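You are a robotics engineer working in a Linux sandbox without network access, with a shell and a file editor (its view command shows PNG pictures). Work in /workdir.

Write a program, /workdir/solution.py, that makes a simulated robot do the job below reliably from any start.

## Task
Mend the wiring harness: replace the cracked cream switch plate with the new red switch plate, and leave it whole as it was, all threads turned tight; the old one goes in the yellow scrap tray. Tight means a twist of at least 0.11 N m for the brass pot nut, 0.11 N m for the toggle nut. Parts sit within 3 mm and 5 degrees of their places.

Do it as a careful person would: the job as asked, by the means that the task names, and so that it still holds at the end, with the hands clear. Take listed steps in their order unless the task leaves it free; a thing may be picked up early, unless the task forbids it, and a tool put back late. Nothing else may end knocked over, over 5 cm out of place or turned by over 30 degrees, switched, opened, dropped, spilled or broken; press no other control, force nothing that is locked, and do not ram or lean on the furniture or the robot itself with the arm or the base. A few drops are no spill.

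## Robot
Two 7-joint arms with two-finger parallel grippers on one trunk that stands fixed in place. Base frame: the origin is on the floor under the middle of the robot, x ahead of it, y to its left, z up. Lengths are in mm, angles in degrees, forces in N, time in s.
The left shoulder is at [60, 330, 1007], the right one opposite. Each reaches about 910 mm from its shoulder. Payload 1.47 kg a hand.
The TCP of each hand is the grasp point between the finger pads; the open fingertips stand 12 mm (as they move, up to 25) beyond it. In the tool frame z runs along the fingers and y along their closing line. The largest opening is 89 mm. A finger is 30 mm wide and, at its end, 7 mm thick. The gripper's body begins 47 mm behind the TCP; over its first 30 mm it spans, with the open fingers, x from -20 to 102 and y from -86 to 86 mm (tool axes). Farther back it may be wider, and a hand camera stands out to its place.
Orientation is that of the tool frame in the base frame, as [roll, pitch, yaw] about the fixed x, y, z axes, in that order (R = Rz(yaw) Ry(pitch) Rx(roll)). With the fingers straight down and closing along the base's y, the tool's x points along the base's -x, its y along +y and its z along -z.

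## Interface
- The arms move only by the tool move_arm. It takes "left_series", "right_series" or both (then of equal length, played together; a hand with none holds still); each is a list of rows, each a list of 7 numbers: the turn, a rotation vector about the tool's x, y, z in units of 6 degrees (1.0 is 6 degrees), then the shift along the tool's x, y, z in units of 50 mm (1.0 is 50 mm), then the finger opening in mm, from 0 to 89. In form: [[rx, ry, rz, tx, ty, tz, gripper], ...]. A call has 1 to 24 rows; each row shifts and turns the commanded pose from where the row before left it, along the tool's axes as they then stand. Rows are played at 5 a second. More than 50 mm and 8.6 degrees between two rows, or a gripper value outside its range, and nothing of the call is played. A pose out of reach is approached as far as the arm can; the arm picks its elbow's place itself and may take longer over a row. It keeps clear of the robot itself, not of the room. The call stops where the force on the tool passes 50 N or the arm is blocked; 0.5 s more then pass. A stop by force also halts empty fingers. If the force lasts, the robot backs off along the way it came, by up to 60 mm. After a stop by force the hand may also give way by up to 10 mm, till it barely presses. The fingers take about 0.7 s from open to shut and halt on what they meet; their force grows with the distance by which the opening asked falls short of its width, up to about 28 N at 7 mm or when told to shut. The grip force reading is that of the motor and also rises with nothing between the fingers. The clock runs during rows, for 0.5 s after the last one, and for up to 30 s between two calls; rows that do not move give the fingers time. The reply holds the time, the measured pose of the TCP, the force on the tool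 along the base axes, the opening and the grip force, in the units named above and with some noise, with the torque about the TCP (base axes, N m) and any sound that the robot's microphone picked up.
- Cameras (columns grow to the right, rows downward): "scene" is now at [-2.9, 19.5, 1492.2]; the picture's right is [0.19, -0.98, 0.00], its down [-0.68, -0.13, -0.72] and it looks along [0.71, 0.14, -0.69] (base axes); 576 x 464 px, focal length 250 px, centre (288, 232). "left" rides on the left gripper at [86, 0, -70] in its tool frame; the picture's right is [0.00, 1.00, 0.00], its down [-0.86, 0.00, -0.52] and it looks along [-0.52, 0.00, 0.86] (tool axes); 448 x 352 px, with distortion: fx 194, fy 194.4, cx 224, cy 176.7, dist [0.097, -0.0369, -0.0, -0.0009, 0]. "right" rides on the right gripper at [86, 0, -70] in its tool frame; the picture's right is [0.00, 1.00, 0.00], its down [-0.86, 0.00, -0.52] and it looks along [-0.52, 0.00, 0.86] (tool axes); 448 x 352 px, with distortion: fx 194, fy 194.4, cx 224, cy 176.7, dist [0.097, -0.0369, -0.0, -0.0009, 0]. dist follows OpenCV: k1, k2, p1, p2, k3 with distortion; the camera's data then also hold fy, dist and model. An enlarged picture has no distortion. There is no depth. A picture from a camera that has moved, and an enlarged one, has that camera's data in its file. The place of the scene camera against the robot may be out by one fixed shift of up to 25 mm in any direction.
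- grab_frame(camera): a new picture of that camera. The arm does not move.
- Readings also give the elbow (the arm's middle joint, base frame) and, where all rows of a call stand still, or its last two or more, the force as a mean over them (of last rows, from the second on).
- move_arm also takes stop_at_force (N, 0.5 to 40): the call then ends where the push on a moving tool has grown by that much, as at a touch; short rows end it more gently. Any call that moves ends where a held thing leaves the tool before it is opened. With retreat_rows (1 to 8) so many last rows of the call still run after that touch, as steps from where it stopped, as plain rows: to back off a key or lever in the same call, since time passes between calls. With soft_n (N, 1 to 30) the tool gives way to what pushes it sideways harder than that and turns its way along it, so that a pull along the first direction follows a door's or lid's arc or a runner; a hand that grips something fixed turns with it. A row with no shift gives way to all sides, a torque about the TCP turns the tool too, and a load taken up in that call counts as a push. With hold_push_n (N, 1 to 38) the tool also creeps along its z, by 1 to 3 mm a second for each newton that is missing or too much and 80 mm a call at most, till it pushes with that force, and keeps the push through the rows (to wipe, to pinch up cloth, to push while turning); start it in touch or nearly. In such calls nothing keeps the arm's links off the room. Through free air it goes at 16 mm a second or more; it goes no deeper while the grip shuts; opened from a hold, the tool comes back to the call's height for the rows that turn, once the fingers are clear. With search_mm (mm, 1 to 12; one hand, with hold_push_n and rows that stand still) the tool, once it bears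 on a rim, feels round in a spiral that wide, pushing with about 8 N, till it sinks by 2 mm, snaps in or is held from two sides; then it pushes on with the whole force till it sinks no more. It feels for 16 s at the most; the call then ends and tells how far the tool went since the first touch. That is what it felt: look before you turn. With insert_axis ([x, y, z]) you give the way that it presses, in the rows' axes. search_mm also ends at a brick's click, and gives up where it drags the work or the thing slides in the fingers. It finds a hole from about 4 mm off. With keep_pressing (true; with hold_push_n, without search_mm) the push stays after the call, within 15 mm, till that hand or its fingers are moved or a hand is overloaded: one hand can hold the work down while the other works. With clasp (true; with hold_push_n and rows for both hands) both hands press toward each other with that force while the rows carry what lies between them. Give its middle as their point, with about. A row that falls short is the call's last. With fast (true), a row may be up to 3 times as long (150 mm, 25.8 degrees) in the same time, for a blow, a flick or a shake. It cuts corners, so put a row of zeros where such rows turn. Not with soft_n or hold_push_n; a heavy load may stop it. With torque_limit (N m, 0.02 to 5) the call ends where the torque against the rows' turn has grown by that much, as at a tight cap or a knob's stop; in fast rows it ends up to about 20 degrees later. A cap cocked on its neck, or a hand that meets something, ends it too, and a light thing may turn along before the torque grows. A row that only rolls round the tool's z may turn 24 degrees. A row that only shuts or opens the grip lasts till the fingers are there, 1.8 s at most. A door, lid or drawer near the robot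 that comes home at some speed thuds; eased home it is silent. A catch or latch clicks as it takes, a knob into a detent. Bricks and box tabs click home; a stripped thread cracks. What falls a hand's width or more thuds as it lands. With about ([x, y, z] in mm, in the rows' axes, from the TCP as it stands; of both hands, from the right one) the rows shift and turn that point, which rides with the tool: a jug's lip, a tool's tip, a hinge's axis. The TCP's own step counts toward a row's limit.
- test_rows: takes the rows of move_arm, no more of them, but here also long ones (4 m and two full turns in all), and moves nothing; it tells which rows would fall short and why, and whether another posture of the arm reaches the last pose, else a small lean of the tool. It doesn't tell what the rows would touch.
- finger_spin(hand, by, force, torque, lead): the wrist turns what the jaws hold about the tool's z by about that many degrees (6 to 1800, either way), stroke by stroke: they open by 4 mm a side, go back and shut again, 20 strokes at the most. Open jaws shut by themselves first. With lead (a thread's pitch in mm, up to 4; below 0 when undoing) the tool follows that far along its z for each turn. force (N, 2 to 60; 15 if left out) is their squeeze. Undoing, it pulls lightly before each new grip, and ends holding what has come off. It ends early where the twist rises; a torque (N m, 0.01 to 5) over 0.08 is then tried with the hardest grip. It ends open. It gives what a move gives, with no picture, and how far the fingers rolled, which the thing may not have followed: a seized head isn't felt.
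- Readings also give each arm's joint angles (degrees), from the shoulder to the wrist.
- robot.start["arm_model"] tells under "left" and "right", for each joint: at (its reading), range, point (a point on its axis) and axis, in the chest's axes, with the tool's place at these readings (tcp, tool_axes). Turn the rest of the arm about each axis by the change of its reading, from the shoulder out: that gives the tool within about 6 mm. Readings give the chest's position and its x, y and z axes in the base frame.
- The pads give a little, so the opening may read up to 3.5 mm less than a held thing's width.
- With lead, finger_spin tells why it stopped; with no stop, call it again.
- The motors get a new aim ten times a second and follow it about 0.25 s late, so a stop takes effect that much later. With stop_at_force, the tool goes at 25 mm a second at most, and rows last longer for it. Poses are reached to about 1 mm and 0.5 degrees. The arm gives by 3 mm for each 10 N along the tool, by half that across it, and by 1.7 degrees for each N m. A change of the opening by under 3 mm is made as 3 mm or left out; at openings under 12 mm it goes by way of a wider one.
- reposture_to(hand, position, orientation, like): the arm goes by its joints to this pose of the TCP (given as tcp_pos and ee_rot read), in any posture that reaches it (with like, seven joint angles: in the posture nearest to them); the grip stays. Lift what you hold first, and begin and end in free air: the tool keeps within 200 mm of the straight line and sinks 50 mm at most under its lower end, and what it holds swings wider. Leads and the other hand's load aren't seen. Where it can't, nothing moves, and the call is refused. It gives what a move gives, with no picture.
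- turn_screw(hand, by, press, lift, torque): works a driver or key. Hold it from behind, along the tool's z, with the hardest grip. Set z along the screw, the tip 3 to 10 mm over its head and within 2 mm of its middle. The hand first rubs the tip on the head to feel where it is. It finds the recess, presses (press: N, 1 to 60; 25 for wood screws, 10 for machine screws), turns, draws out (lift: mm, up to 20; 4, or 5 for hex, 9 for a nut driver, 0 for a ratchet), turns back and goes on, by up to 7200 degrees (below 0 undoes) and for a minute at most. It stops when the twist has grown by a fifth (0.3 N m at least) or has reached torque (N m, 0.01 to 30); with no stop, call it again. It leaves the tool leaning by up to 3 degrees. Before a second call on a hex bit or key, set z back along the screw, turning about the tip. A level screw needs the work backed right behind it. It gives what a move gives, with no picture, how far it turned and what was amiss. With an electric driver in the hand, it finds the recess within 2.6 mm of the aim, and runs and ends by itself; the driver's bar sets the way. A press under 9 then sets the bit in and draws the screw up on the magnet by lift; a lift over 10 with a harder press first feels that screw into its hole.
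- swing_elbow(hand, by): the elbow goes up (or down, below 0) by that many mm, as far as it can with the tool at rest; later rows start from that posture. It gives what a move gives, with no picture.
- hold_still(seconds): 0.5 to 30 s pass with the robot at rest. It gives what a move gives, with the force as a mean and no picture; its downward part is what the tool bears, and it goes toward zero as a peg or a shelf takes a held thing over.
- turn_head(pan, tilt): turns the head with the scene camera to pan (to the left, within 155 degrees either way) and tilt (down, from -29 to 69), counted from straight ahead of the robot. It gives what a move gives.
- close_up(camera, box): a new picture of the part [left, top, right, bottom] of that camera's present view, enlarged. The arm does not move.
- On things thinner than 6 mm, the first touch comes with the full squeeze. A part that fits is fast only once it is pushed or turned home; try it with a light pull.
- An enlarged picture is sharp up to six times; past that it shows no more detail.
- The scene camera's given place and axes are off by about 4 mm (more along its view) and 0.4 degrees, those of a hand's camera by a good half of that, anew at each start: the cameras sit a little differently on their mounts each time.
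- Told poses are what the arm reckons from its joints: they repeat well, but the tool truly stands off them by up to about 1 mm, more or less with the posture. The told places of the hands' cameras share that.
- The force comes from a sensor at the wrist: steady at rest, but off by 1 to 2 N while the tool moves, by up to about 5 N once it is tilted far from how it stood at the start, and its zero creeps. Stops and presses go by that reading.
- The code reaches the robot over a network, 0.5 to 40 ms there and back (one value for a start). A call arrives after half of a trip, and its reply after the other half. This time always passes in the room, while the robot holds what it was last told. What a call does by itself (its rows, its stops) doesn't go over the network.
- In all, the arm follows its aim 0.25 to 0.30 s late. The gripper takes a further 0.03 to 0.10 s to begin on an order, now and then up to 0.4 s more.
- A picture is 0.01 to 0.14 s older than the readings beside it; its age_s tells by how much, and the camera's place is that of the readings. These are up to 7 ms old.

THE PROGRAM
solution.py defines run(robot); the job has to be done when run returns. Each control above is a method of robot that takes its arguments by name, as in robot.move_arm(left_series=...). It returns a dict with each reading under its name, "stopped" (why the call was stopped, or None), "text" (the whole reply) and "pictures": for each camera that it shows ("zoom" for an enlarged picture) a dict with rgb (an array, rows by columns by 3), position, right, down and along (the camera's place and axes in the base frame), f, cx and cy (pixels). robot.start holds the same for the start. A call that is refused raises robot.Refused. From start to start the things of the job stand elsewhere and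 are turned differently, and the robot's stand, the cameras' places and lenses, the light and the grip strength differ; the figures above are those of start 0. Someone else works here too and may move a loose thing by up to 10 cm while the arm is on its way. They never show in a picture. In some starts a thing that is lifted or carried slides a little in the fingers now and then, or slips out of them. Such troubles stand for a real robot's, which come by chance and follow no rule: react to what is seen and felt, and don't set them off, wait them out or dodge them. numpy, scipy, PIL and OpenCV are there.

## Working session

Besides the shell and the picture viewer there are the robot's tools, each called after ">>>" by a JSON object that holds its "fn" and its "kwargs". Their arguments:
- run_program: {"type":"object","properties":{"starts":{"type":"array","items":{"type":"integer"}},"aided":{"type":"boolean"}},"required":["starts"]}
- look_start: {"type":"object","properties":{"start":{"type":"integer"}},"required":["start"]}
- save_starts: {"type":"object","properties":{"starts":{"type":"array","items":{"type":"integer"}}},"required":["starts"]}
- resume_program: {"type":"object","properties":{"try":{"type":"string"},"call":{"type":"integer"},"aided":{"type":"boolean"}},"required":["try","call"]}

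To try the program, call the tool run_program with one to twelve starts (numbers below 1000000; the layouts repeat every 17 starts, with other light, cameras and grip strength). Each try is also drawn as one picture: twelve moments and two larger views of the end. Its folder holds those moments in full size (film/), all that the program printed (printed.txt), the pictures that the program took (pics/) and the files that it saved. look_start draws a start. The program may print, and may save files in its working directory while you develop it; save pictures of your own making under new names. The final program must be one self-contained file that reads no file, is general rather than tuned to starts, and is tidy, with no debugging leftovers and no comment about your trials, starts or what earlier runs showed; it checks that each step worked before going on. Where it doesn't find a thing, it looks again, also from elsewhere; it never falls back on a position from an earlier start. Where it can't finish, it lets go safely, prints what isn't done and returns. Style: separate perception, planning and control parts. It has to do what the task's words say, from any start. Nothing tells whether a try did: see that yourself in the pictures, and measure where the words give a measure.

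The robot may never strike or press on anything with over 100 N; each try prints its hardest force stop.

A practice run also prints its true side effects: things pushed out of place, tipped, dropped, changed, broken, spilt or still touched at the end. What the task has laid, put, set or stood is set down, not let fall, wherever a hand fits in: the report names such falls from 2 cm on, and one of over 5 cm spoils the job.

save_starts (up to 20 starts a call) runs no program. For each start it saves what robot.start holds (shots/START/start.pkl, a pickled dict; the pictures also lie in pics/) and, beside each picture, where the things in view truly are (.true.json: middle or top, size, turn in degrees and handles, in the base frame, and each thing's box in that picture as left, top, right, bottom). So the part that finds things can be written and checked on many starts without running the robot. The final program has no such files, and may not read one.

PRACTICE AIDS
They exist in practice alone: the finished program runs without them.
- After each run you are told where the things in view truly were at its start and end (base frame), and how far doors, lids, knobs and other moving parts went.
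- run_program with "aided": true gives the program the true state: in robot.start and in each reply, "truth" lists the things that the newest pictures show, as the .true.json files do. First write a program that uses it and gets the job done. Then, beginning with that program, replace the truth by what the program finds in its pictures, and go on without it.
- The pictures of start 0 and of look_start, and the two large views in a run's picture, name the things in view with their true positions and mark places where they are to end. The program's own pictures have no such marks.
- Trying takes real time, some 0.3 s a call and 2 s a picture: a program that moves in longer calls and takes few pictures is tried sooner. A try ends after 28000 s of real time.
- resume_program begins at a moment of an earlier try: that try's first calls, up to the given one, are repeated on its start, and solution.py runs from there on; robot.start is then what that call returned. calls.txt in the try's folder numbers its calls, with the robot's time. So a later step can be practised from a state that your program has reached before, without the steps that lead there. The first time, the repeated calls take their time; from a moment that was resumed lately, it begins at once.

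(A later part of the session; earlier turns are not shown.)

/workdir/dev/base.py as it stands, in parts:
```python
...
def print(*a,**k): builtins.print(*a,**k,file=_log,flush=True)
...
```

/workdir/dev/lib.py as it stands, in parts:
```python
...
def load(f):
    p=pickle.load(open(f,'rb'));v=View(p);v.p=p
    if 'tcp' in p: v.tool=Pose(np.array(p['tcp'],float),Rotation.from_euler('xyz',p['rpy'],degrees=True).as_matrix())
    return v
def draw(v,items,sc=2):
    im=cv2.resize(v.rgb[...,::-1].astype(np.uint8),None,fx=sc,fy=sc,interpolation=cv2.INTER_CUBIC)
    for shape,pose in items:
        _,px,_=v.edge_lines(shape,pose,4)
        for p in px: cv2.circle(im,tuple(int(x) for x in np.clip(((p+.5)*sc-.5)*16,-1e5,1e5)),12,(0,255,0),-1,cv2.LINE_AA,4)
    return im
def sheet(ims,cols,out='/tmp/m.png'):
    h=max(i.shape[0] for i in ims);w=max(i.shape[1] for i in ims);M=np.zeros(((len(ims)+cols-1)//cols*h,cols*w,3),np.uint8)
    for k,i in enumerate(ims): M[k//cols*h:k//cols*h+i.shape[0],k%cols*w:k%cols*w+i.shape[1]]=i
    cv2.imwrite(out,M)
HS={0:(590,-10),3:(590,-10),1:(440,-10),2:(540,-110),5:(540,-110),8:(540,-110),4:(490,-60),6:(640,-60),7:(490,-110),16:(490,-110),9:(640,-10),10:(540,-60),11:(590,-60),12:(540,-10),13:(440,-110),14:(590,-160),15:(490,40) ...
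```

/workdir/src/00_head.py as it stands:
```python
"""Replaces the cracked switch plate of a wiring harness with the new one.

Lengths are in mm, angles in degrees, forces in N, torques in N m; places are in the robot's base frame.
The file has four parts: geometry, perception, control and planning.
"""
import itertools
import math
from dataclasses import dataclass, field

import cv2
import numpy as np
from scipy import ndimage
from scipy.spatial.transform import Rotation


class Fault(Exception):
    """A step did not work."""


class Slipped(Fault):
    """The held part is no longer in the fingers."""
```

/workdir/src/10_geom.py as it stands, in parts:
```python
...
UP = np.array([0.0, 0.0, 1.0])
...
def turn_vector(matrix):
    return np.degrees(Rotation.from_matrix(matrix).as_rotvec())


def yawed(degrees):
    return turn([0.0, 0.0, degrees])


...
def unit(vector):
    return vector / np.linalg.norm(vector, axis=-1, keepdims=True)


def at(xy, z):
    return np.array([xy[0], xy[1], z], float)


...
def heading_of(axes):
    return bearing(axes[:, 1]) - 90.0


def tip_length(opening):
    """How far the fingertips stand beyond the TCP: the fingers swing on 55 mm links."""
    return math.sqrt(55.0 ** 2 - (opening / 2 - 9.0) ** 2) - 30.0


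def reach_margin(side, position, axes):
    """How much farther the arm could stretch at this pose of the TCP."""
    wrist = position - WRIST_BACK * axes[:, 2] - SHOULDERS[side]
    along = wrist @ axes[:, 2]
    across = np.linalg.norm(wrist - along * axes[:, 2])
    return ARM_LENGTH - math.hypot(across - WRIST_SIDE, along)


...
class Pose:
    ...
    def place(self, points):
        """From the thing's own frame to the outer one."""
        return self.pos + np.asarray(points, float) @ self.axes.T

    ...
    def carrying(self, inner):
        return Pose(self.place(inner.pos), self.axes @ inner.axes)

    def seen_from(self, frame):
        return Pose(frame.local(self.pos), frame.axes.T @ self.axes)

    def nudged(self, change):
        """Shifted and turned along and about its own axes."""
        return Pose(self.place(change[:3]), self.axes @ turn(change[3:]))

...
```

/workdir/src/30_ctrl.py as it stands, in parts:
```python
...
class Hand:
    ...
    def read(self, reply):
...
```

View /tmp/m.png

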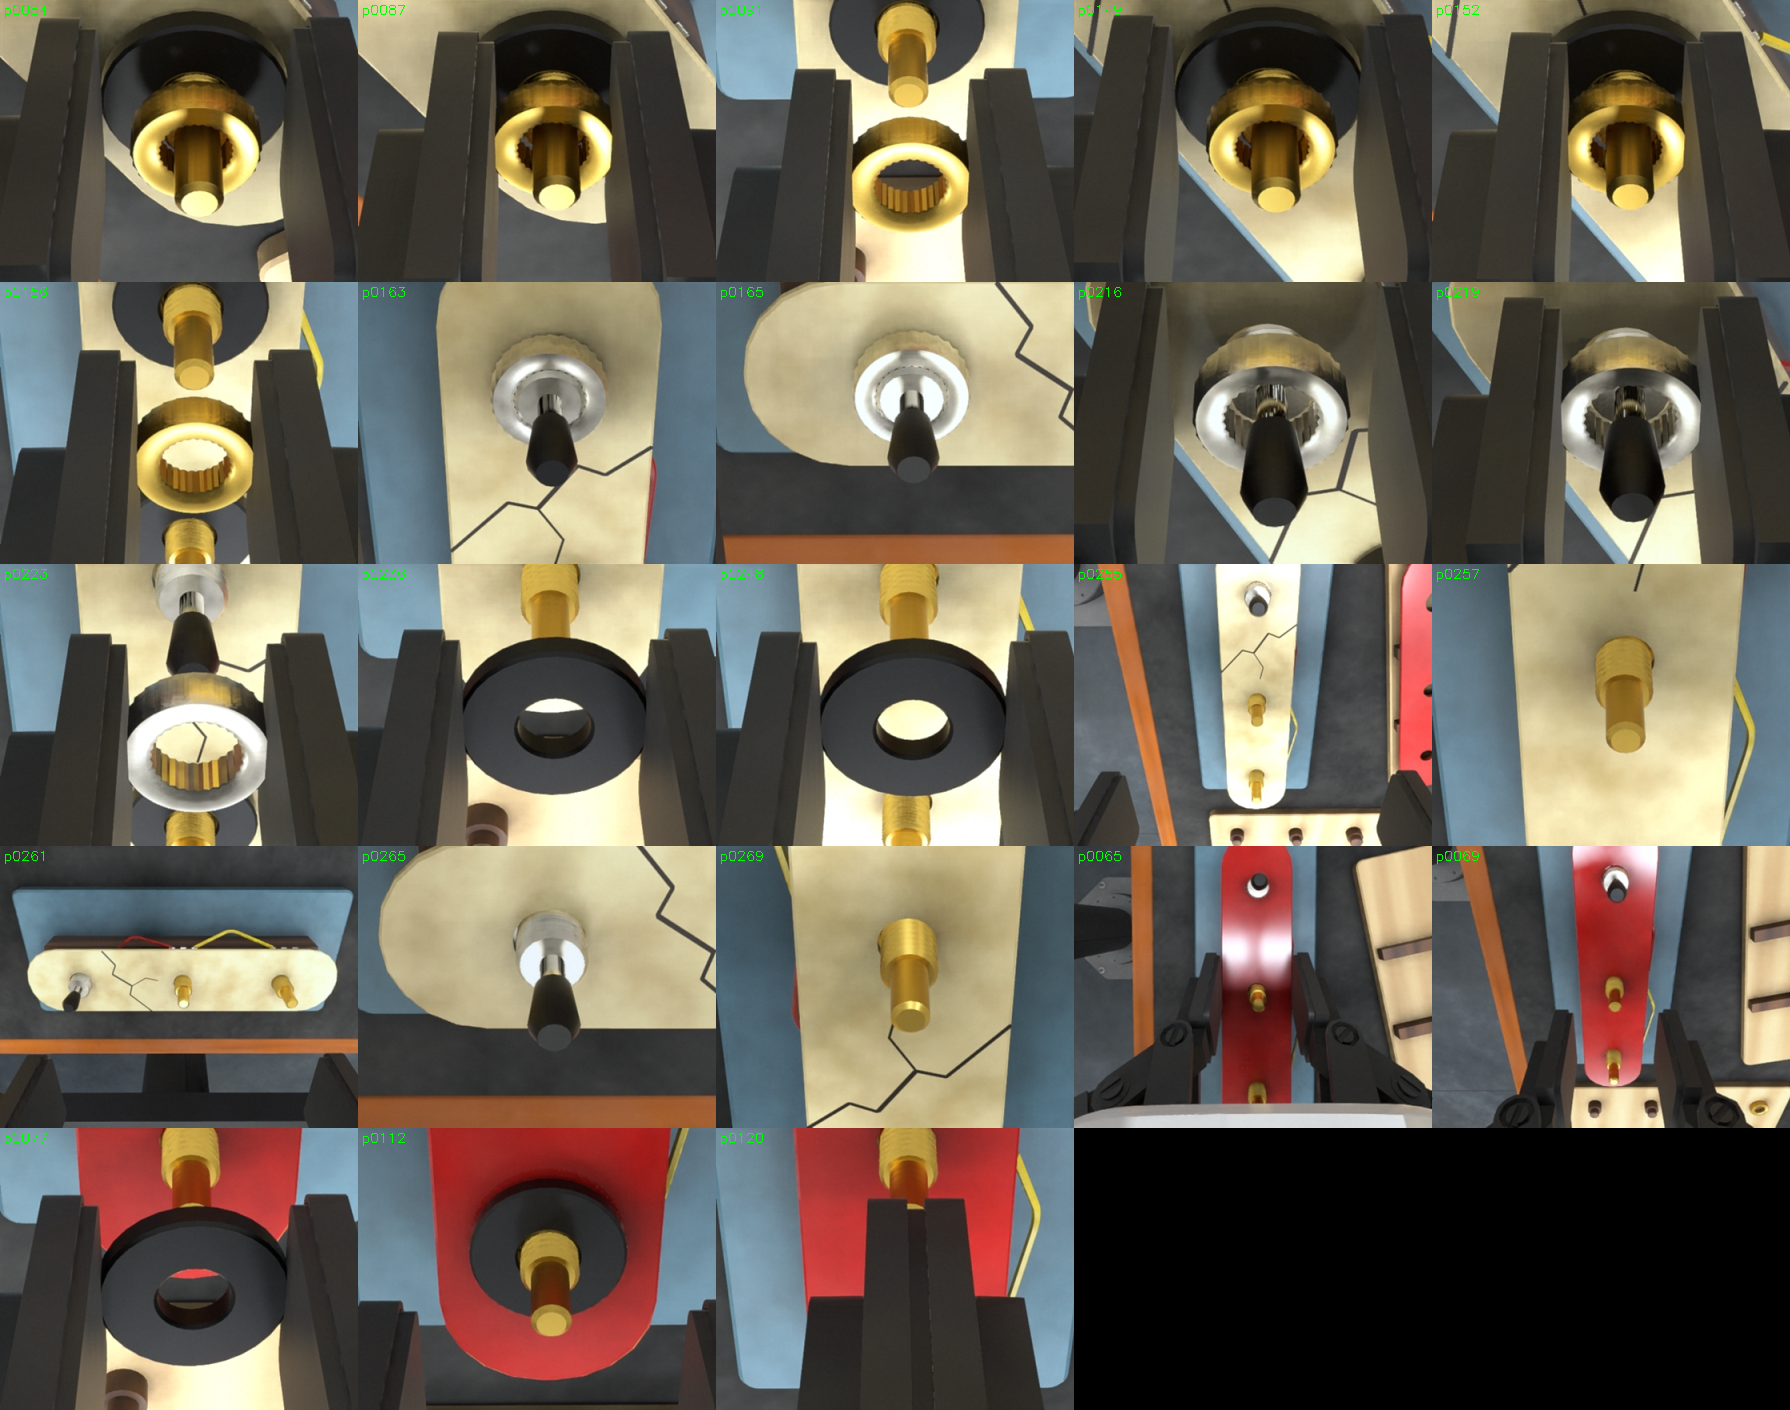

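```bash
cd /workdir && cat > src/20_perc.py <<'EOF'


# ======================================================================================================
# Perception: matching shapes to the edges in a picture
# ======================================================================================================

def circle(radius, z, x=0.0, corners=48):
    angle = np.linspace(0.0, 2 * math.pi, corners, endpoint=False)
    return np.stack([x + radius * np.cos(angle), radius * np.sin(angle), np.full(corners, float(z))], axis=1)


def rounded_rectangle(length, width, radius, z):
    points = circle(radius, z) @ yawed(3.75).T
    points[:, :2] += np.sign(points[:, :2]) * [length / 2 - radius, width / 2 - radius]
    return points


@dataclass
class Shape:
    """Convex bodies and sharp rims, as (points, is a body). A body hides what is listed before it."""
    layers: list = field(default_factory=list)

    def __add__(self, other):
        return Shape(self.layers + other.layers)

    def placed(self, pose):
        return Shape([(pose.place(points), solid) for points, solid in self.layers])

    @property
    def bodies(self):
        return [points for points, solid in self.layers if solid]

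    @property
    def corners(self):
        return np.vstack([points for points, _ in self.layers])

    def contour(self, eye, spacing):
        """Points along the edges that are seen from the eye, with their directions."""
        along = unit(self.corners.mean(axis=0) - eye)
        across = np.linalg.svd(along[None])[2][1:]
        flatten = lambda points: 1000 * (points - eye) @ across.T / ((points - eye) @ along)[:, None]
        points, directions = np.zeros((0, 3)), np.zeros((0, 3))
        for loop, solid in self.layers:
            if solid:
                loop = loop[cv2.convexHull(flatten(loop).astype(np.float32), returnPoints=False)[:, 0]]
                planes = ConvexHull(flatten(loop)).equations
                seen = (flatten(points) @ planes[:, :2].T + planes[:, 2]).max(axis=1) > 2.0
                points, directions = points[seen], directions[seen]
            sides = np.roll(loop, -1, axis=0) - loop
            ends = np.cumsum(np.linalg.norm(sides, axis=1))
            marks = np.linspace(0.0, ends[-1], max(16, int(ends[-1] / spacing)), endpoint=False)
            side = np.searchsorted(ends, marks, side="right")
            points = np.vstack([points, loop[side] + sides[side] - unit(sides[side]) * (ends[side] - marks)[:, None]])
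            directions = np.vstack([directions, unit(sides[side])])
        return points, directions


def slab(length, width, radius, bottom, top):
    return Shape([(np.vstack([rounded_rectangle(length, width, radius, z) for z in (bottom, top)]), True)])


def lathed(*profile, x=0.0):
    """A round body, from the (radius, height) corners of its profile."""
    return Shape([(np.vstack([circle(radius, z, x) for radius, z in profile]), True)])


def rim(points):
    return Shape([(points, False)])


class View:
    """A picture with the place of its camera."""

    def __init__(self, picture):
        self.rgb = np.asarray(picture["rgb"], np.float32)
        self.eye = Pose(np.array(picture["position"], float),
                        np.array([picture[name] for name in ("right", "down", "along")], float).T)
        self.focal, self.centre = picture["f"], np.array([picture["cx"], picture["cy"]], float) - 0.5
        self.size = np.array(self.rgb.shape[1::-1])
        self.free = np.pad(np.ones(self.size[::-1] - 4, np.uint8), 2)
        self.fields = {}

    def project(self, points):
        local = self.eye.local(points)
        return self.centre + self.focal * local[..., :2] / np.maximum(local[..., 2:], 1.0)

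    def pixel_size(self, point):
        return max(self.eye.local(point)[2], 20.0) / self.focal

    def hide(self, shape):
        """Leaves out of all matching what lies behind a shape."""
        for body in shape.bodies:
            cv2.fillConvexPoly(self.free, cv2.convexHull(self.project(body).round().astype(np.int32)), 0)

    def shows(self, pixels):
        index = np.clip(np.round(pixels), 0, self.size - 1).astype(int)
        return self.free[index[..., 1], index[..., 0]] > 0

    @staticmethod
    def sample(image, pixels):
        pixels = pixels.astype(np.float32)
        return cv2.remap(image, pixels[..., 0], pixels[..., 1], cv2.INTER_LINEAR)

    def edge_lines(self, shape, pose, spacing):
        """The shape's contour points in its own frame, their pixels and the normals there."""
        points, directions = shape.contour(pose.local(self.eye.pos), spacing * self.pixel_size(pose.pos))
        pixels = self.project(pose.place(points))
        along = unit(self.project(pose.place(points + 0.1 * directions)) - pixels + 1e-9)
        return points, pixels, along[:, ::-1] * [1.0, -1.0]

    def edge_field(self, blur):
        """The direction of the edges as a doubled angle, of length near one on any clear edge, however faint."""
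        if blur not in self.fields:
            smooth = cv2.GaussianBlur(self.rgb, None, blur)
            dx, dy = cv2.Sobel(smooth, -1, 1, 0), cv2.Sobel(smooth, -1, 0, 1)
            xx, yy, xy = (dx * dx).sum(axis=2), (dy * dy).sum(axis=2), (dx * dy).sum(axis=2)
            texture = 6.0 * np.percentile(xx + yy, 35) + 30.0
            self.fields[blur] = np.dstack([xx - yy, 2 * xy]) * (self.free / (xx + yy + texture))[..., None]
        return self.fields[blur]

    def agreement(self, pixels, normals, blur=1.0):
        """How well the edges run along contours, up to one. The last but one axis runs along a contour."""
        doubled = np.stack([normals[:, 0] ** 2 - normals[:, 1] ** 2, 2 * normals[:, 0] * normals[:, 1]], axis=-1)
        shown = np.maximum(self.shows(pixels).sum(axis=-1), 0.4 * len(normals))
        return (self.sample(self.edge_field(blur), pixels) * doubled).sum(axis=(-1, -2)) / shown

    def nearest_edges(self, pixels, normals, reach):
        """How far along each normal the nearest clear edge lies; NaN where there is none."""
        steps = np.arange(-reach - 1.0, reach + 1.01, 0.5)
        lines = pixels[:, None] + steps[:, None] * normals[:, None]
        aside = normals[:, None, ::-1] * [1.0, -1.0]
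        smooth = cv2.GaussianBlur(self.rgb, None, 0.7)
        colours = sum(self.sample(smooth, lines + k * aside) for k in (-1.5, 0.0, 1.5)) / 3
        slope = np.linalg.norm(colours[:, 2:] - colours[:, :-2], axis=2)
        before, here, after = slope[:, :-2], slope[:, 1:-1], slope[:, 2:]
        peaks = (here >= before) & (here > after) & (here > 1.5 + 0.02 * colours.mean(axis=(1, 2))[:, None])
        offsets = steps[2:-2] + 0.25 * (before - after) / np.minimum(before - 2 * here + after, -1e-6)
        merit = np.where(peaks, np.sqrt(here) * np.exp(-(steps[2:-2] / reach) ** 2), 0.0)
        best = merit.argmax(axis=1)
        return np.where(peaks.any(axis=1) & self.shows(pixels), offsets[np.arange(len(best)), best], np.nan)


@dataclass
class Match:
    pose: Pose
    quality: float


def rate(view, shape, pose):
    _, pixels, normals = view.edge_lines(shape, pose, 3.0)
    return Match(pose, float(view.agreement(pixels[None], normals)[0]))


def best_of(matches):
    return max(matches, key=lambda match: match.quality)


def scan(view, shape, poses, reach, step):
    """Slides a shape in its own plane round each of the poses, and returns where it matches best from each."""
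    ticks = step * np.arange(-round(reach / step), round(reach / step) + 1)
    shifts = np.array([[x, y, 0.0] for x in ticks for y in ticks])
    matches = []
    for pose in poses:
        points, _, normals = view.edge_lines(shape, pose, 4.0)
        blur = round(max(0.8, 0.5 * step / view.pixel_size(pose.pos)) * 2) / 2
        moved = shifts @ pose.axes.T
        agreement = view.agreement(view.project(pose.place(points) + moved[:, None]), normals, blur)
        matches.append(Match(Pose(pose.pos + moved[agreement.argmax()], pose.axes), float(agreement.max())))
    return matches


def align(views, shape, poses, leeway, reach=5.0):
    """Finds the change that lays a shape's contours on the edges in several pictures.

    poses(change) gives the shape's pose for each view; leeway tells how large each part of the change may be.
    """
    leeway = np.asarray(leeway, float)
    change, ones = np.zeros(len(leeway)), np.eye(len(leeway))
    for width in (reach, reach, 0.6 * reach + 0.8, 2.5, 2.0, 2.0):
        varied = [poses((change + 0.01 * one) * leeway) for one in ones]
        offsets, slopes = [], []
        for k, (view, pose) in enumerate(zip(views, poses(change * leeway))):
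            points, pixels, normals = view.edge_lines(shape, pose, 3.0)
            offsets.append(view.nearest_edges(pixels, normals, width))
            slopes.append(np.stack([((view.project(other[k].place(points)) - pixels) * normals).sum(axis=1) / 0.01
                                    for other in varied], axis=1))
        found = np.isfinite(np.concatenate(offsets))
        offsets, slopes = np.concatenate(offsets)[found], np.vstack(slopes)[found]
        step = np.zeros(len(leeway))
        for scale in np.geomspace(0.6 * width, 0.25 * width, 5):
            weights = 0.5 / (1 + ((offsets - slopes @ step) / scale) ** 2) ** 2
            step = np.linalg.solve(slopes.T @ (weights[:, None] * slopes) + ones, slopes.T @ (weights * offsets) - change)
        change += step
    return change * leeway


def fit(view, shape, pose, leeway, reach=5.0):
    """Corrects a pose that may be off by the leeway along and about its own axes."""
    return rate(view, shape, pose.nudged(align([view], shape, lambda change: [pose.nudged(change)], leeway, reach)))
EOF
sed -i 's/^from scipy.spatial.transform import Rotation/from scipy.spatial import ConvexHull\nfrom scipy.spatial.transform import Rotation/' src/00_head.py
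cat > /tmp/z.py <<'EOF'
exec(open('/workdir/dev/lib.py').read())
v=load('runs/022_start9/p0007.pkl');w=load('runs/022_start9/p0013.pkl');u=load('runs/022_start9/p0017.pkl')
H=Pose(at(HS[9],944),yawed(90))
sh=slab(200,84,5,-44,-36)+slab(170,38,19,-2,0)
ims=[]
for x in (v,w):
    m=best_of(scan(x,sh,[H],8,1));m=fit(x,sh,m.pose,[3,3,3,.3,.3,1]);print(m.quality,m.pose.pos-H.pos)
    im=draw(x,[(sh,m.pose)],3);ims.append(im[:,300:1150])
sheet(ims,2)
print([(t['name'],t.get('centre'),t.get('size')) for t in v.p['truth']])
print(load('runs/012_start12/p0091.pkl').p.keys())
EOF
python3 /tmp/z.py
```

```text
0.9447295438155926 [-0.2   0.62  0.44]
0.9738945172932962 [ 0.73 -2.07  1.05]
[('new red switch plate', [726.0, -8.0, 916.0], [170.0, 38.0, 2.0]), ('black dress washer', [640.0, -10.0, 946.0], [26.0, 26.0, 4.0]), ('black dress washer', [640.0, -64.0, 946.0], [26.0, 26.0, 4.0]), ('brass pot nut', [640.0, -10.0, 951.0], [17.0, 17.0, 5.0]), ('dome knob', [640.0, -10.0, 964.0], [19.0, 19.0, 18.0]), ('brass pot nut', [640.0, -64.0, 951.0], [17.0, 17.0, 5.0]), ('dome knob', [640.0, -64.0, 964.0], [19.0, 19.0, 18.0]), ('toggle nut', [640.0, 46.0, 947.0], [20.0, 20.0, 6.0]), ('cracked cream switch plate', [640.0, -10.0, 943.0], [170.0, 38.0, 2.0]), ('scrap', None, [78.0, 202.0]), ('harness holder', [640.0, -10.0, 935.0], [200.0, 84.0, 70.0]), ('plate rest', [752.0, -9.0, 907.0], [190.0, 96.0, 15.0]), ('peg board', [702.0, -188.0, 910.0], [92.0, 204.0, 20.0]), ('yellow scrap tray', [683.0, 174.0, 912.0], [84.0, 208.0, 24.0]), ('dull control plate', [890.0, 80.0, 901.0], [160.0, 32.0, 2.0]), ('water beaker', [950.0, -120.0, 960.0], [96.0, 94.0, 120.0])]
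dict_keys(['position', 'right', 'down', 'along', 'f', 'cx', 'cy', 'age_s', 'rgb', 'camera', 'truth', 'call', 'tcp', 'rpy', 'op'])
```

View /tmp/m.png

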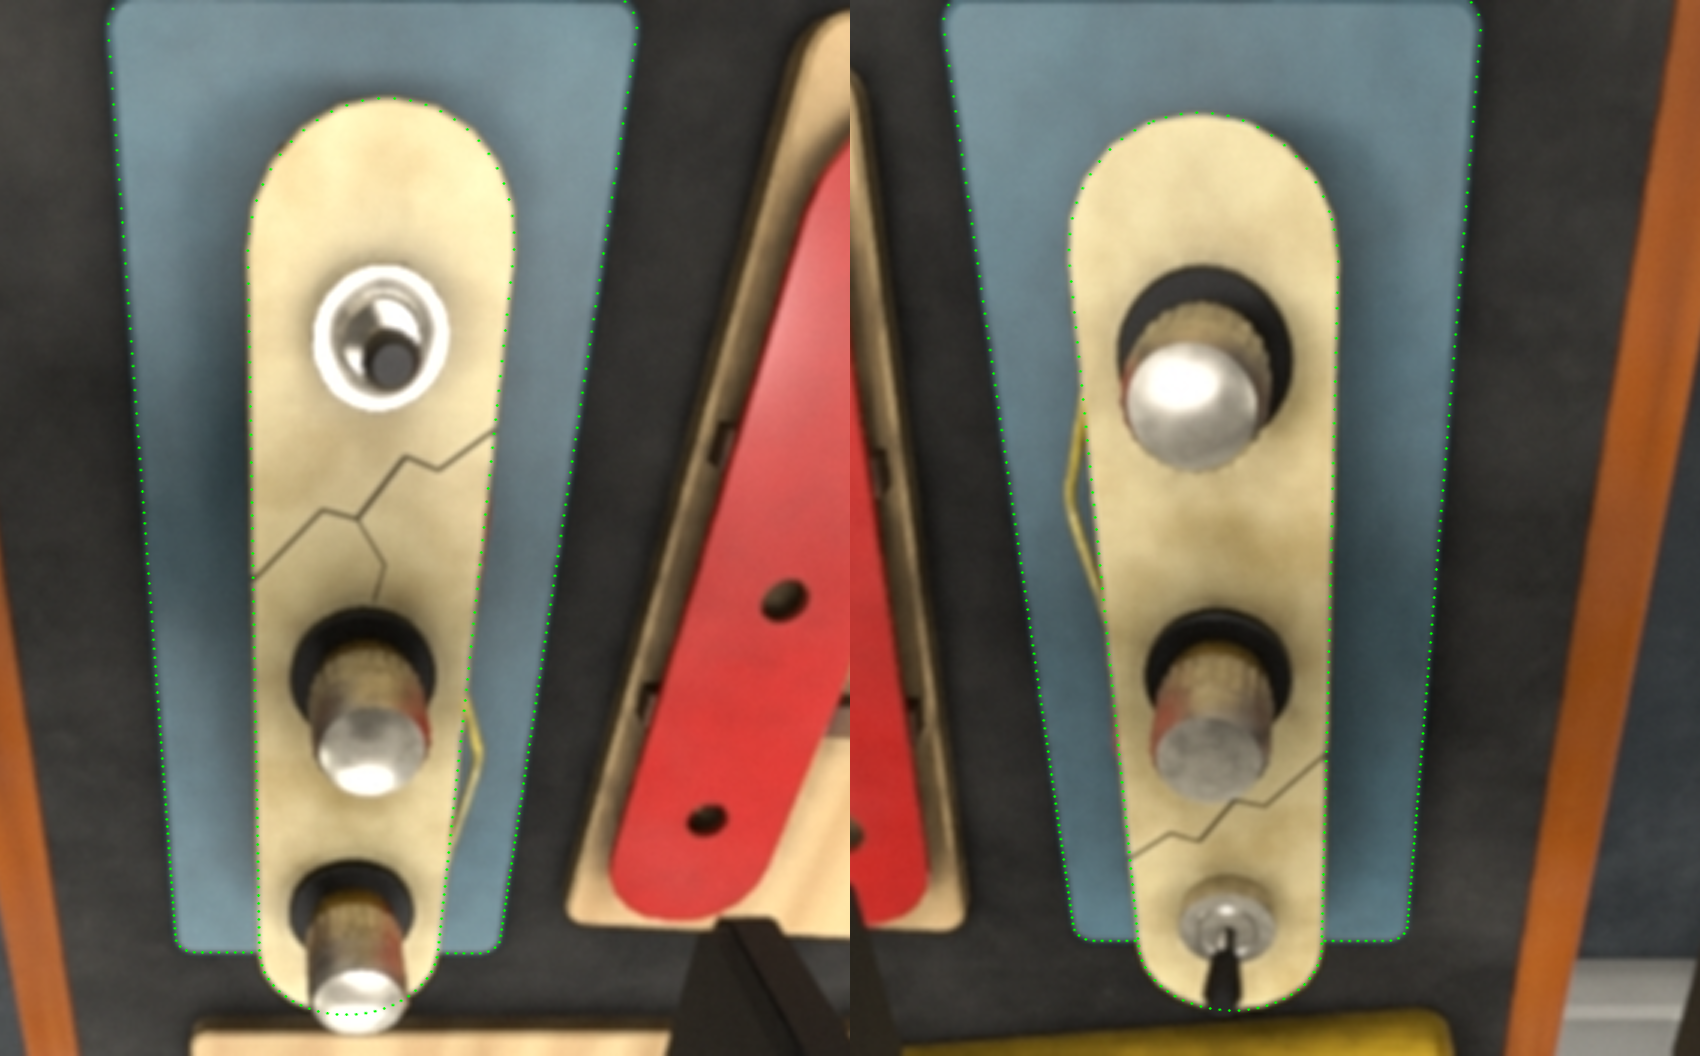

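```bash
cd /workdir && cat > src/22_things.py <<'EOF'


# ======================================================================================================
# Perception: the things of the job
# ======================================================================================================

BENCH_HEIGHT = 900.0        # the first guess; the hands measure it


@dataclass(frozen=True)
class Kind:
    """A kind of small round part. Its frame lies in the middle of its underside."""
    name: str
    shape: Shape
    width: float
    height: float
    seat: float             # of its underside over the plate
    pitch: float = 0.0      # of its thread


def ring(name, width, height, bore, bevel, seat, pitch=0.0):
    radius = width / 2
    shape = lathed((radius - bevel, 0.0), (radius, bevel), (radius, height - bevel), (radius - bevel, height))
    return Kind(name, shape + rim(circle(bore / 2, height - 0.3)), width, height, seat, pitch)


WASHER = ring("washer", 26.0, 4.0, 10.9, 0.4, seat=0.0)
POT_NUT = ring("brass pot nut", 17.0, 5.0, 10.0, 0.6, seat=4.0, pitch=0.8)
TOGGLE_NUT = ring("toggle nut", 20.0, 6.0, 12.4, 0.7, seat=0.0, pitch=1.0)
KNOB = Kind("knob", lathed((9.5, 0.0), (9.5, 15.0), (8.4, 17.0), (3.0, 18.0)) + rim(circle(8.4, 17.0)),
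            19.0, 18.0, seat=11.0)

# The holder's frame lies in the middle of the plate's top, with x toward the toggle switch.
END_POT, MIDDLE_POT, TOGGLE = -54.0, 0.0, 56.0
PLATE_LENGTH, PLATE_WIDTH, PLATE_THICKNESS, PLATE_HEIGHT = 170.0, 38.0, 2.0, 44.0
PLATE = slab(PLATE_LENGTH, PLATE_WIDTH, 19.0, -PLATE_THICKNESS, 0.0)
HOLES = rim(circle(5.15, 0.0, END_POT)) + rim(circle(5.15, 0.0, MIDDLE_POT)) + rim(circle(6.5, 0.0, TOGGLE))
BASE = slab(200.0, 84.0, 5.0, -PLATE_HEIGHT, -36.0)
BUSHING = {END_POT: lathed((4.75, 0.0), (4.75, 8.6), (4.3, 9.0), x=END_POT),
           MIDDLE_POT: lathed((4.75, 0.0), (4.75, 8.6), (4.3, 9.0), x=MIDDLE_POT),
           TOGGLE: lathed((6.0, 0.0), (6.0, 6.0), x=TOGGLE)}
STEM = {post: lathed((3.0, 9.0), (3.0, 22.4), (2.4, 23.0), x=post) + rim(circle(2.4, 23.0, post))
        for post in (END_POT, MIDDLE_POT)}
STEM[TOGGLE] = lathed((2.2, 12.0), (3.6, 22.5), (2.4, 26.0), x=TOGGLE)
EOF
cat > dev/lib.py <<'EOF'
import pickle,glob,sys,json,time
for _f in sorted(glob.glob('/workdir/src/[012]*.py')): exec(open(_f).read())
np.set_printoptions(precision=2,suppress=True,linewidth=200)
def load(f):
    p=pickle.load(open(f,'rb'));v=View(p);v.p=p
    if 'tcp' in p: v.tool=Pose(np.array(p['tcp'],float),Rotation.from_euler('xyz',p['rpy'],degrees=True).as_matrix())
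    return v
def draw(v,items,sc=2,text=''):
    im=cv2.resize(v.rgb[...,::-1].astype(np.uint8),None,fx=sc,fy=sc,interpolation=cv2.INTER_CUBIC)
    for shape,pose in items:
        _,px,_=v.edge_lines(shape,pose,5/sc+2)
        for p,s in zip(px,v.shows(px)): cv2.circle(im,tuple(int(x) for x in np.clip(((p+.5)*sc-.5)*16,-1e5,1e5)),12,(0,255,0) if s else (255,0,255),-1,cv2.LINE_AA,4)
    cv2.putText(im,text,(3,14),0,0.45,(0,255,255),1)
    return im
def sheet(ims,cols,out='/tmp/m.png'):
    h=max(i.shape[0] for i in ims);w=max(i.shape[1] for i in ims);M=np.zeros(((len(ims)+cols-1)//cols*h,cols*w,3),np.uint8)
    for k,i in enumerate(ims): M[k//cols*h:k//cols*h+i.shape[0],k%cols*w:k%cols*w+i.shape[1]]=i
    cv2.imwrite(out,M)
HS={0:(590,-10),3:(590,-10),1:(440,-10),2:(540,-110),5:(540,-110),8:(540,-110),4:(490,-60),6:(640,-60),7:(490,-110),16:(490,-110),9:(640,-10),10:(540,-60),11:(590,-60),12:(540,-10),13:(440,-110),14:(590,-160),15:(490,40)}
def calib(vs,sh,H):
    ms=[fit(v,sh,best_of(scan(v,sh,[H],8,1)).pose,[3,3,3,.3,.3,1]).pose for v in vs]
    H0=Pose(np.mean([m.pos for m in ms],axis=0),ms[0].axes)
    H0=Pose(H0.pos,yawed(H0.yaw))
    s0=np.mean([v.tool.local(m.pos)-v.tool.local(H0.pos) for v,m in zip(vs,ms)],axis=0)*[1,1,0]
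    def split(c): return H0.nudged([*c[:3],0,0,c[3]]),Pose(s0).nudged([c[4],c[5],0,*c[6:]])
    def poses(c):
        h,s=split(c);return [v.tool.carrying(s).carrying(h.seen_from(v.tool)) for v in vs]
    c=align(vs,sh,poses,[3,3,3,1,3,3,.3,.3,.2],4)
    return split(c)
def corrected(v,shift):
    v.eye=v.tool.carrying(v.eye.seen_from(v.tool).seen_from(shift));return v
def standing(kind,post,dz=0): return kind.shape.placed(Pose(np.array([post,0,kind.seat+dz])))
EOF
cat > /tmp/z.py <<'EOF'
exec(open('/workdir/dev/lib.py').read())
FULL=BASE+PLATE+standing(WASHER,END_POT)+standing(WASHER,MIDDLE_POT)+standing(TOGGLE_NUT,TOGGLE)+STEM[TOGGLE]+standing(KNOB,END_POT)+standing(KNOB,MIDDLE_POT)
for run,s in(('022',9),('022',6),('022',13),('022',3),('021',1)):
    fs=sorted(glob.glob(f'runs/{run}_start{s}/p*.pkl'));vs=[load(f) for f in fs];vs=[v for v in vs if v.p['camera']!='scene']
    H=Pose(at(HS[s],944),yawed(90))
    for side,idx in(('r',(0,1,2)),('l',(5,6,7))):
        out=[]
        for sh,ii in ((BASE+PLATE,idx[::2]),(FULL,idx[::2]),(FULL,idx)):
            t=time.time();h,sft=calib([vs[i] for i in ii],sh,H)
            out.append(f'{h.pos-H.pos} {h.yaw-90:.2f} s{sft.pos[:2]} {turn_vector(sft.axes)}')
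        print(s,side,' | '.join(out),round(time.time()-t,2))
BARE=BASE+PLATE+BUSHING[END_POT]+STEM[END_POT]+BUSHING[0]+STEM[0]+BUSHING[TOGGLE]+STEM[TOGGLE]
L=lambda n:load(f'runs/012_start12/p{n:04d}.pkl')
H=Pose(at(HS[12],944),yawed(90))
h,sft=calib([L(255),L(267),L(261)],BARE,H);print(h.pos-H.pos,sft.pos,turn_vector(sft.axes))
ims=[]
for n in (257,259,263,265,269,271):
    v=corrected(L(n),sft);ims.append(draw(v,[(BARE,h)],2)[:,200:700])
sheet(ims,3)
EOF
python3 /tmp/z.py
```

```text
9 r [ 0.28 -0.65  0.76] -0.03 s[ 1.36 -0.3 ] [ 0.12 -0.01  0.  ] | [ 0.29 -0.63  0.68] -0.02 s[ 1.24 -0.34] [ 0.09  0.01 -0.  ] | [ 0.28 -0.76  0.61] -0.03 s[ 1.21 -0.41] [ 0.05 -0.03 -0.  ] 0.5
9 l [-0.61  0.44  1.41] 0.02 s[ 0.56 -1.04] [-0.03 -0.23 -0.  ] | [-0.59  0.5   1.31] 0.03 s[ 0.46 -1.08] [-0.05 -0.22 -0.  ] | [-0.57  0.44  1.21] 0.05 s[ 0.45 -1.06] [-0.05 -0.19 -0.  ] 0.34
6 r [-0.46 -0.37  1.91] 0.33 s[1.13 0.61] [-0.06 -0.22 -0.  ] | [-0.46 -0.25  1.81] 0.33 s[0.94 0.62] [-0.06 -0.18 -0.  ] | [-0.47 -0.07  1.71] 0.32 s[0.97 0.59] [-0.07 -0.23 -0.  ] 0.39
6 l [ 0.54  0.29 -0.59] 0.08 s[ 1.44 -0.59] [ 0.2   0.04 -0.  ] | [ 0.62  0.43 -0.81] 0.10 s[ 1.38 -0.64] [ 0.19  0.02 -0.  ] | [ 0.57  0.41 -0.64] 0.07 s[ 1.3  -0.67] [0.16 0.11 0.  ] 0.34
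13 r [-0.11 -0.27  2.29] 0.03 s[ 1.97 -1.61] [ 0.19  0.05 -0.  ] | [-0.1  -0.21  2.21] 0.04 s[ 1.78 -1.62] [0.19 0.09 0.  ] | [-0.1  -0.07  2.09] 0.03 s[ 1.93 -1.6 ] [ 0.2  -0.03 -0.  ] 0.32
13 l [-0.37  0.61 -1.2 ] 0.11 s[0.73 0.36] [ 0.01 -0.08  0.  ] | [-0.37  0.62 -1.32] 0.10 s[0.74 0.31] [-0.01 -0.1   0.  ] | [-0.38  0.54 -1.4 ] 0.10 s[0.81 0.28] [-0.03 -0.19 -0.  ] 0.31
3 r [-0.25  0.17  5.92] 0.02 s[4.54 3.72] [ 0.03 -0.01  0.  ] | [-0.25  0.32  5.79] 0.02 s[4.33 3.7 ] [0.02 0.04 0.  ] | [-0.26  0.09  5.66] 0.00 s[4.17 3.66] [-0.01  0.03 -0.  ] 0.33
3 l [ 0.53 -0.86 -1.32] -0.17 s[-2.92  2.63] [-0.19 -0.25 -0.  ] | [ 0.52 -0.83 -1.34] -0.16 s[-3.09  2.6 ] [-0.21 -0.18 -0.  ] | [ 0.51 -0.84 -1.49] -0.17 s[-3.09  2.52] [-0.26 -0.21 -0.  ] 0.31
1 r [-0.44  0.95  1.68] 0.10 s[-1.1  1.9] [-0.02 -0.29  0.  ] | [-0.43  0.95  1.63] 0.11 s[-1.15  1.86] [-0.04 -0.27  0.  ] | [-0.46  0.83  1.72] 0.13 s[-1.36  1.88] [-0.04 -0.24  0.  ] 0.32
1 l [-0.49 -1.08  4.67] 0.26 s[0.37 1.33] [-0.15 -0.2  -0.  ] | [-0.48 -1.02  4.58] 0.26 s[0.23 1.28] [-0.17 -0.17 -0.  ] | [-0.47 -1.    4.53] 0.24 s[0.47 1.29] [-0.17 -0.28 -0.  ] 0.31
[ 1.06 -1.01 -1.36] [0.03 2.43 0.  ] [ 0.27 -0.14 -0.  ]
```

View /tmp/m.png

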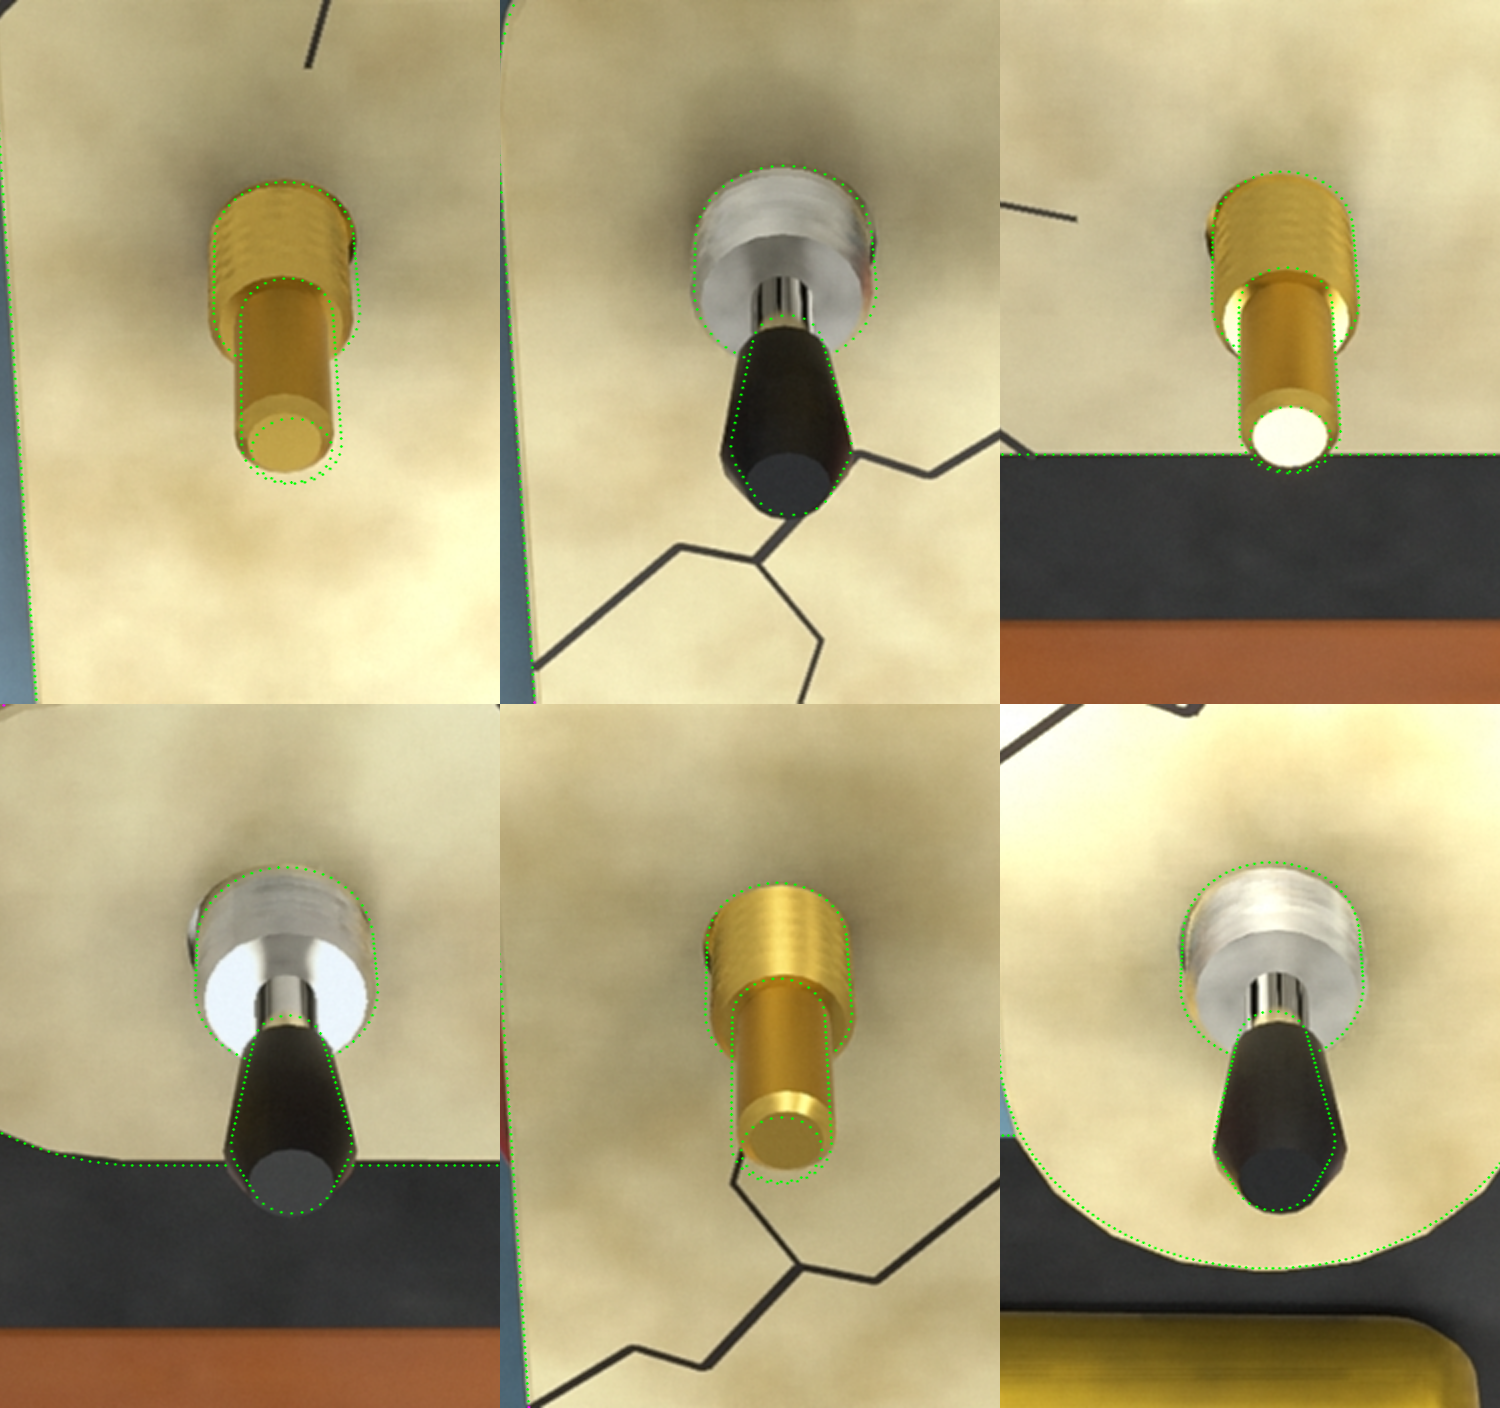

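```bash
cd /workdir && python3 - <<'EOF'
import re
s=open('src/22_things.py').read()
s=s.replace("lathed((3.0, 9.0), (3.0, 22.4), (2.4, 23.0), x=post) + rim(circle(2.4, 23.0, post))","lathed((3.0, 9.0), (3.0, 21.2), (2.2, 22.0), x=post) + rim(circle(2.2, 22.0, post))")
s=s.replace("lathed((2.2, 12.0), (3.6, 22.5), (2.4, 26.0), x=TOGGLE)","lathed((2.6, 13.5), (4.0, 22.8), (2.5, 26.0), x=TOGGLE)")
s=s.replace("(6.0, 0.0), (6.0, 6.0)","(5.85, 0.0), (5.85, 6.0)")
s+='''

def gripper_shape(opening):
    """The fingers with their links and the gripper's body, in the tool frame."""
    box = lambda xs, ys, zs: np.array(list(itertools.product(xs, ys, zs)), float)
    tip, inner = tip_length(opening), opening / 2
    layers = [(box((-20, 50), (-86, 86), (-47, -48)), True)]
    for side in (np.array([1, 1, 1]), np.array([1, -1, 1])):
        end = box((-15.5, 15.5), (inner - 0.6, inner + 8), (tip + 0.5, tip - 25))
        link = np.vstack([box((-15.5, 15.5), (inner, inner + 22), (tip - 20,)), box((-20, 20), (inner, 70), (-47,))])
        layers += [(end * side, True), (link * side, True)]
    return Shape(layers)
'''
open('src/22_things.py','w').write(s)
EOF
ls runs/01[5-9]_start12/*.pkl runs/020_start12/*.pkl | tr '\n' ' ' | sed 's/runs.//g;s/_start12//g'
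cat > /tmp/z.py <<'EOF'
exec(open('/workdir/dev/lib.py').read())
BARE=BASE+PLATE+BUSHING[END_POT]+STEM[END_POT]+BUSHING[0]+STEM[0]+BUSHING[TOGGLE]+STEM[TOGGLE]
L=lambda n,r='012',s=12:load(f'runs/{r}_start{s}/p{n:04d}.pkl')
ims=[]
for s in (12,4,10,16):
    fs=sorted(glob.glob(f'runs/012_start{s}/p*.pkl'))
    H=Pose(at(HS[s],944),yawed(90))
    h,sft=calib([load(fs[i]) for i in(-9,-6,-3)],BARE,H);print(s,h.pos-H.pos,sft.pos,turn_vector(sft.axes))
    for i,k in ((3,POT_NUT),(6,POT_NUT),(11,TOGGLE_NUT),(12,WASHER),(13,WASHER)):
        v=corrected(load(fs[i]),sft);op=v.p['op'];v.hide(gripper_shape(op).placed(v.tool))
        dz=h.pos[2]-944
        p0=Pose(v.tool.place([0,0,tip_length(op)-0.5])+dz*UP,yawed(heading_of(v.tool.axes)))
        m=best_of(scan(v,k.shape,[p0],4,.5));m=fit(v,k.shape,m.pose,[2,1,2,1,5,0],8)
        print('  ',k.name,op,p0.local(m.pose.pos),turn_vector(p0.axes.T@m.pose.axes),round(m.quality,2))
        if s==12 and i in(3,11,12):ims.append(draw(v,[(k.shape,m.pose)],2)[100:,200:700])
sheet(ims,3)
EOF
python3 /tmp/z.py
```

```text
015/p0003.pkl 015/p0005.pkl 015/p0011.pkl 015/p0014.pkl 015/p0019.pkl 015/p0021.pkl 015/p0027.pkl 015/p0032.pkl 015/p0034.pkl 015/p0066.pkl 015/p0068.pkl 015/p0072.pkl 015/p0074.pkl 015/p0080.pkl 015/p0085.pkl 015/p0087.pkl 015/p0120.pkl 015/p0175.pkl 015/p0179.pkl 015/p0181.pkl 015/p0187.pkl 015/p0192.pkl 015/p0194.pkl 018/p0140.pkl 019/p0012.pkl 019/p0014.pkl 019/p0018.pkl 019/p0021.pkl 020/p0012.pkl 12 [ 1.06 -1.04 -1.33] [-0.07  2.44  0.  ] [ 0.27 -0.09 -0.  ]
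   brass pot nut 15.5 [1.39 0.78 1.18] [0.33 0.98 0.  ] 0.83
   brass pot nut 15.5 [ 2.72  0.49 -0.56] [ 0.43 -2.58  0.  ] 0.86
   toggle nut 18.5 [2.04 0.84 0.24] [ 0.03 -3.15 -0.  ] 0.87
   washer 25.1 [ 1.56  0.79 -1.82] [-0.13  0.74  0.  ] 0.94
   washer 26.1 [ 1.42  0.78 -2.17] [0.08 0.58 0.  ] 0.91
4 [ 0.08  0.16 -2.61] [-1.69 -3.    0.  ] [ 0.05 -0.25  0.01]
   brass pot nut 15.6 [0.13 0.7  0.83] [0.26 0.48 0.  ] 0.87
   brass pot nut 15.6 [ 1.08  0.18 -0.66] [ 0.24 -1.83 -0.  ] 0.85
   toggle nut 18.4 [ 0.82  0.45 -0.09] [-0.33 -2.1  -0.  ] 0.84
   washer 26.0 [-0.48  0.73 -1.97] [-0.09  0.5   0.  ] 0.9
   washer 26.0 [ 0.81  0.33 -1.81] [0.43 0.44 0.  ] 0.93
10 [-0.35  0.42  5.71] [-0.13  1.28  0.  ] [ 0.27 -0.23  0.01]
   brass pot nut 15.6 [-1.3  -1.21  0.87] [-0.99  2.24  0.  ] 0.88
   brass pot nut 15.6 [-0.62 -0.57 -0.45] [ 0.04 -1.64  0.  ] 0.87
   toggle nut 18.4 [ 0.59 -0.45  0.31] [ 0.68 -2.99  0.  ] 0.86
   washer 25.6 [ 0.42 -0.6  -2.81] [-0.16  0.54  0.  ] 0.93
   washer 26.0 [ 0.42 -0.84 -2.14] [ 0.54  0.65 -0.  ] 0.93
16 [-0.23  0.78 -1.88] [-1.27  1.02  0.  ] [ 0.29 -0.13 -0.  ]
   brass pot nut 15.7 [-0.88 -0.06  1.11] [0.3  1.26 0.  ] 0.87
   brass pot nut 15.9 [ 1.35  0.06 -0.28] [ 0.23 -2.4  -0.  ] 0.86
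   toggle nut 18.3 [ 0.36 -0.12  0.44] [ 0.53 -2.82  0.  ] 0.83
   washer 26.1 [ 0.36 -0.01 -1.62] [ 0.07  0.78 -0.  ] 0.92
   washer 26.1 [-0.17 -0.02 -1.57] [ 0.73  0.58 -0.  ] 0.92
```

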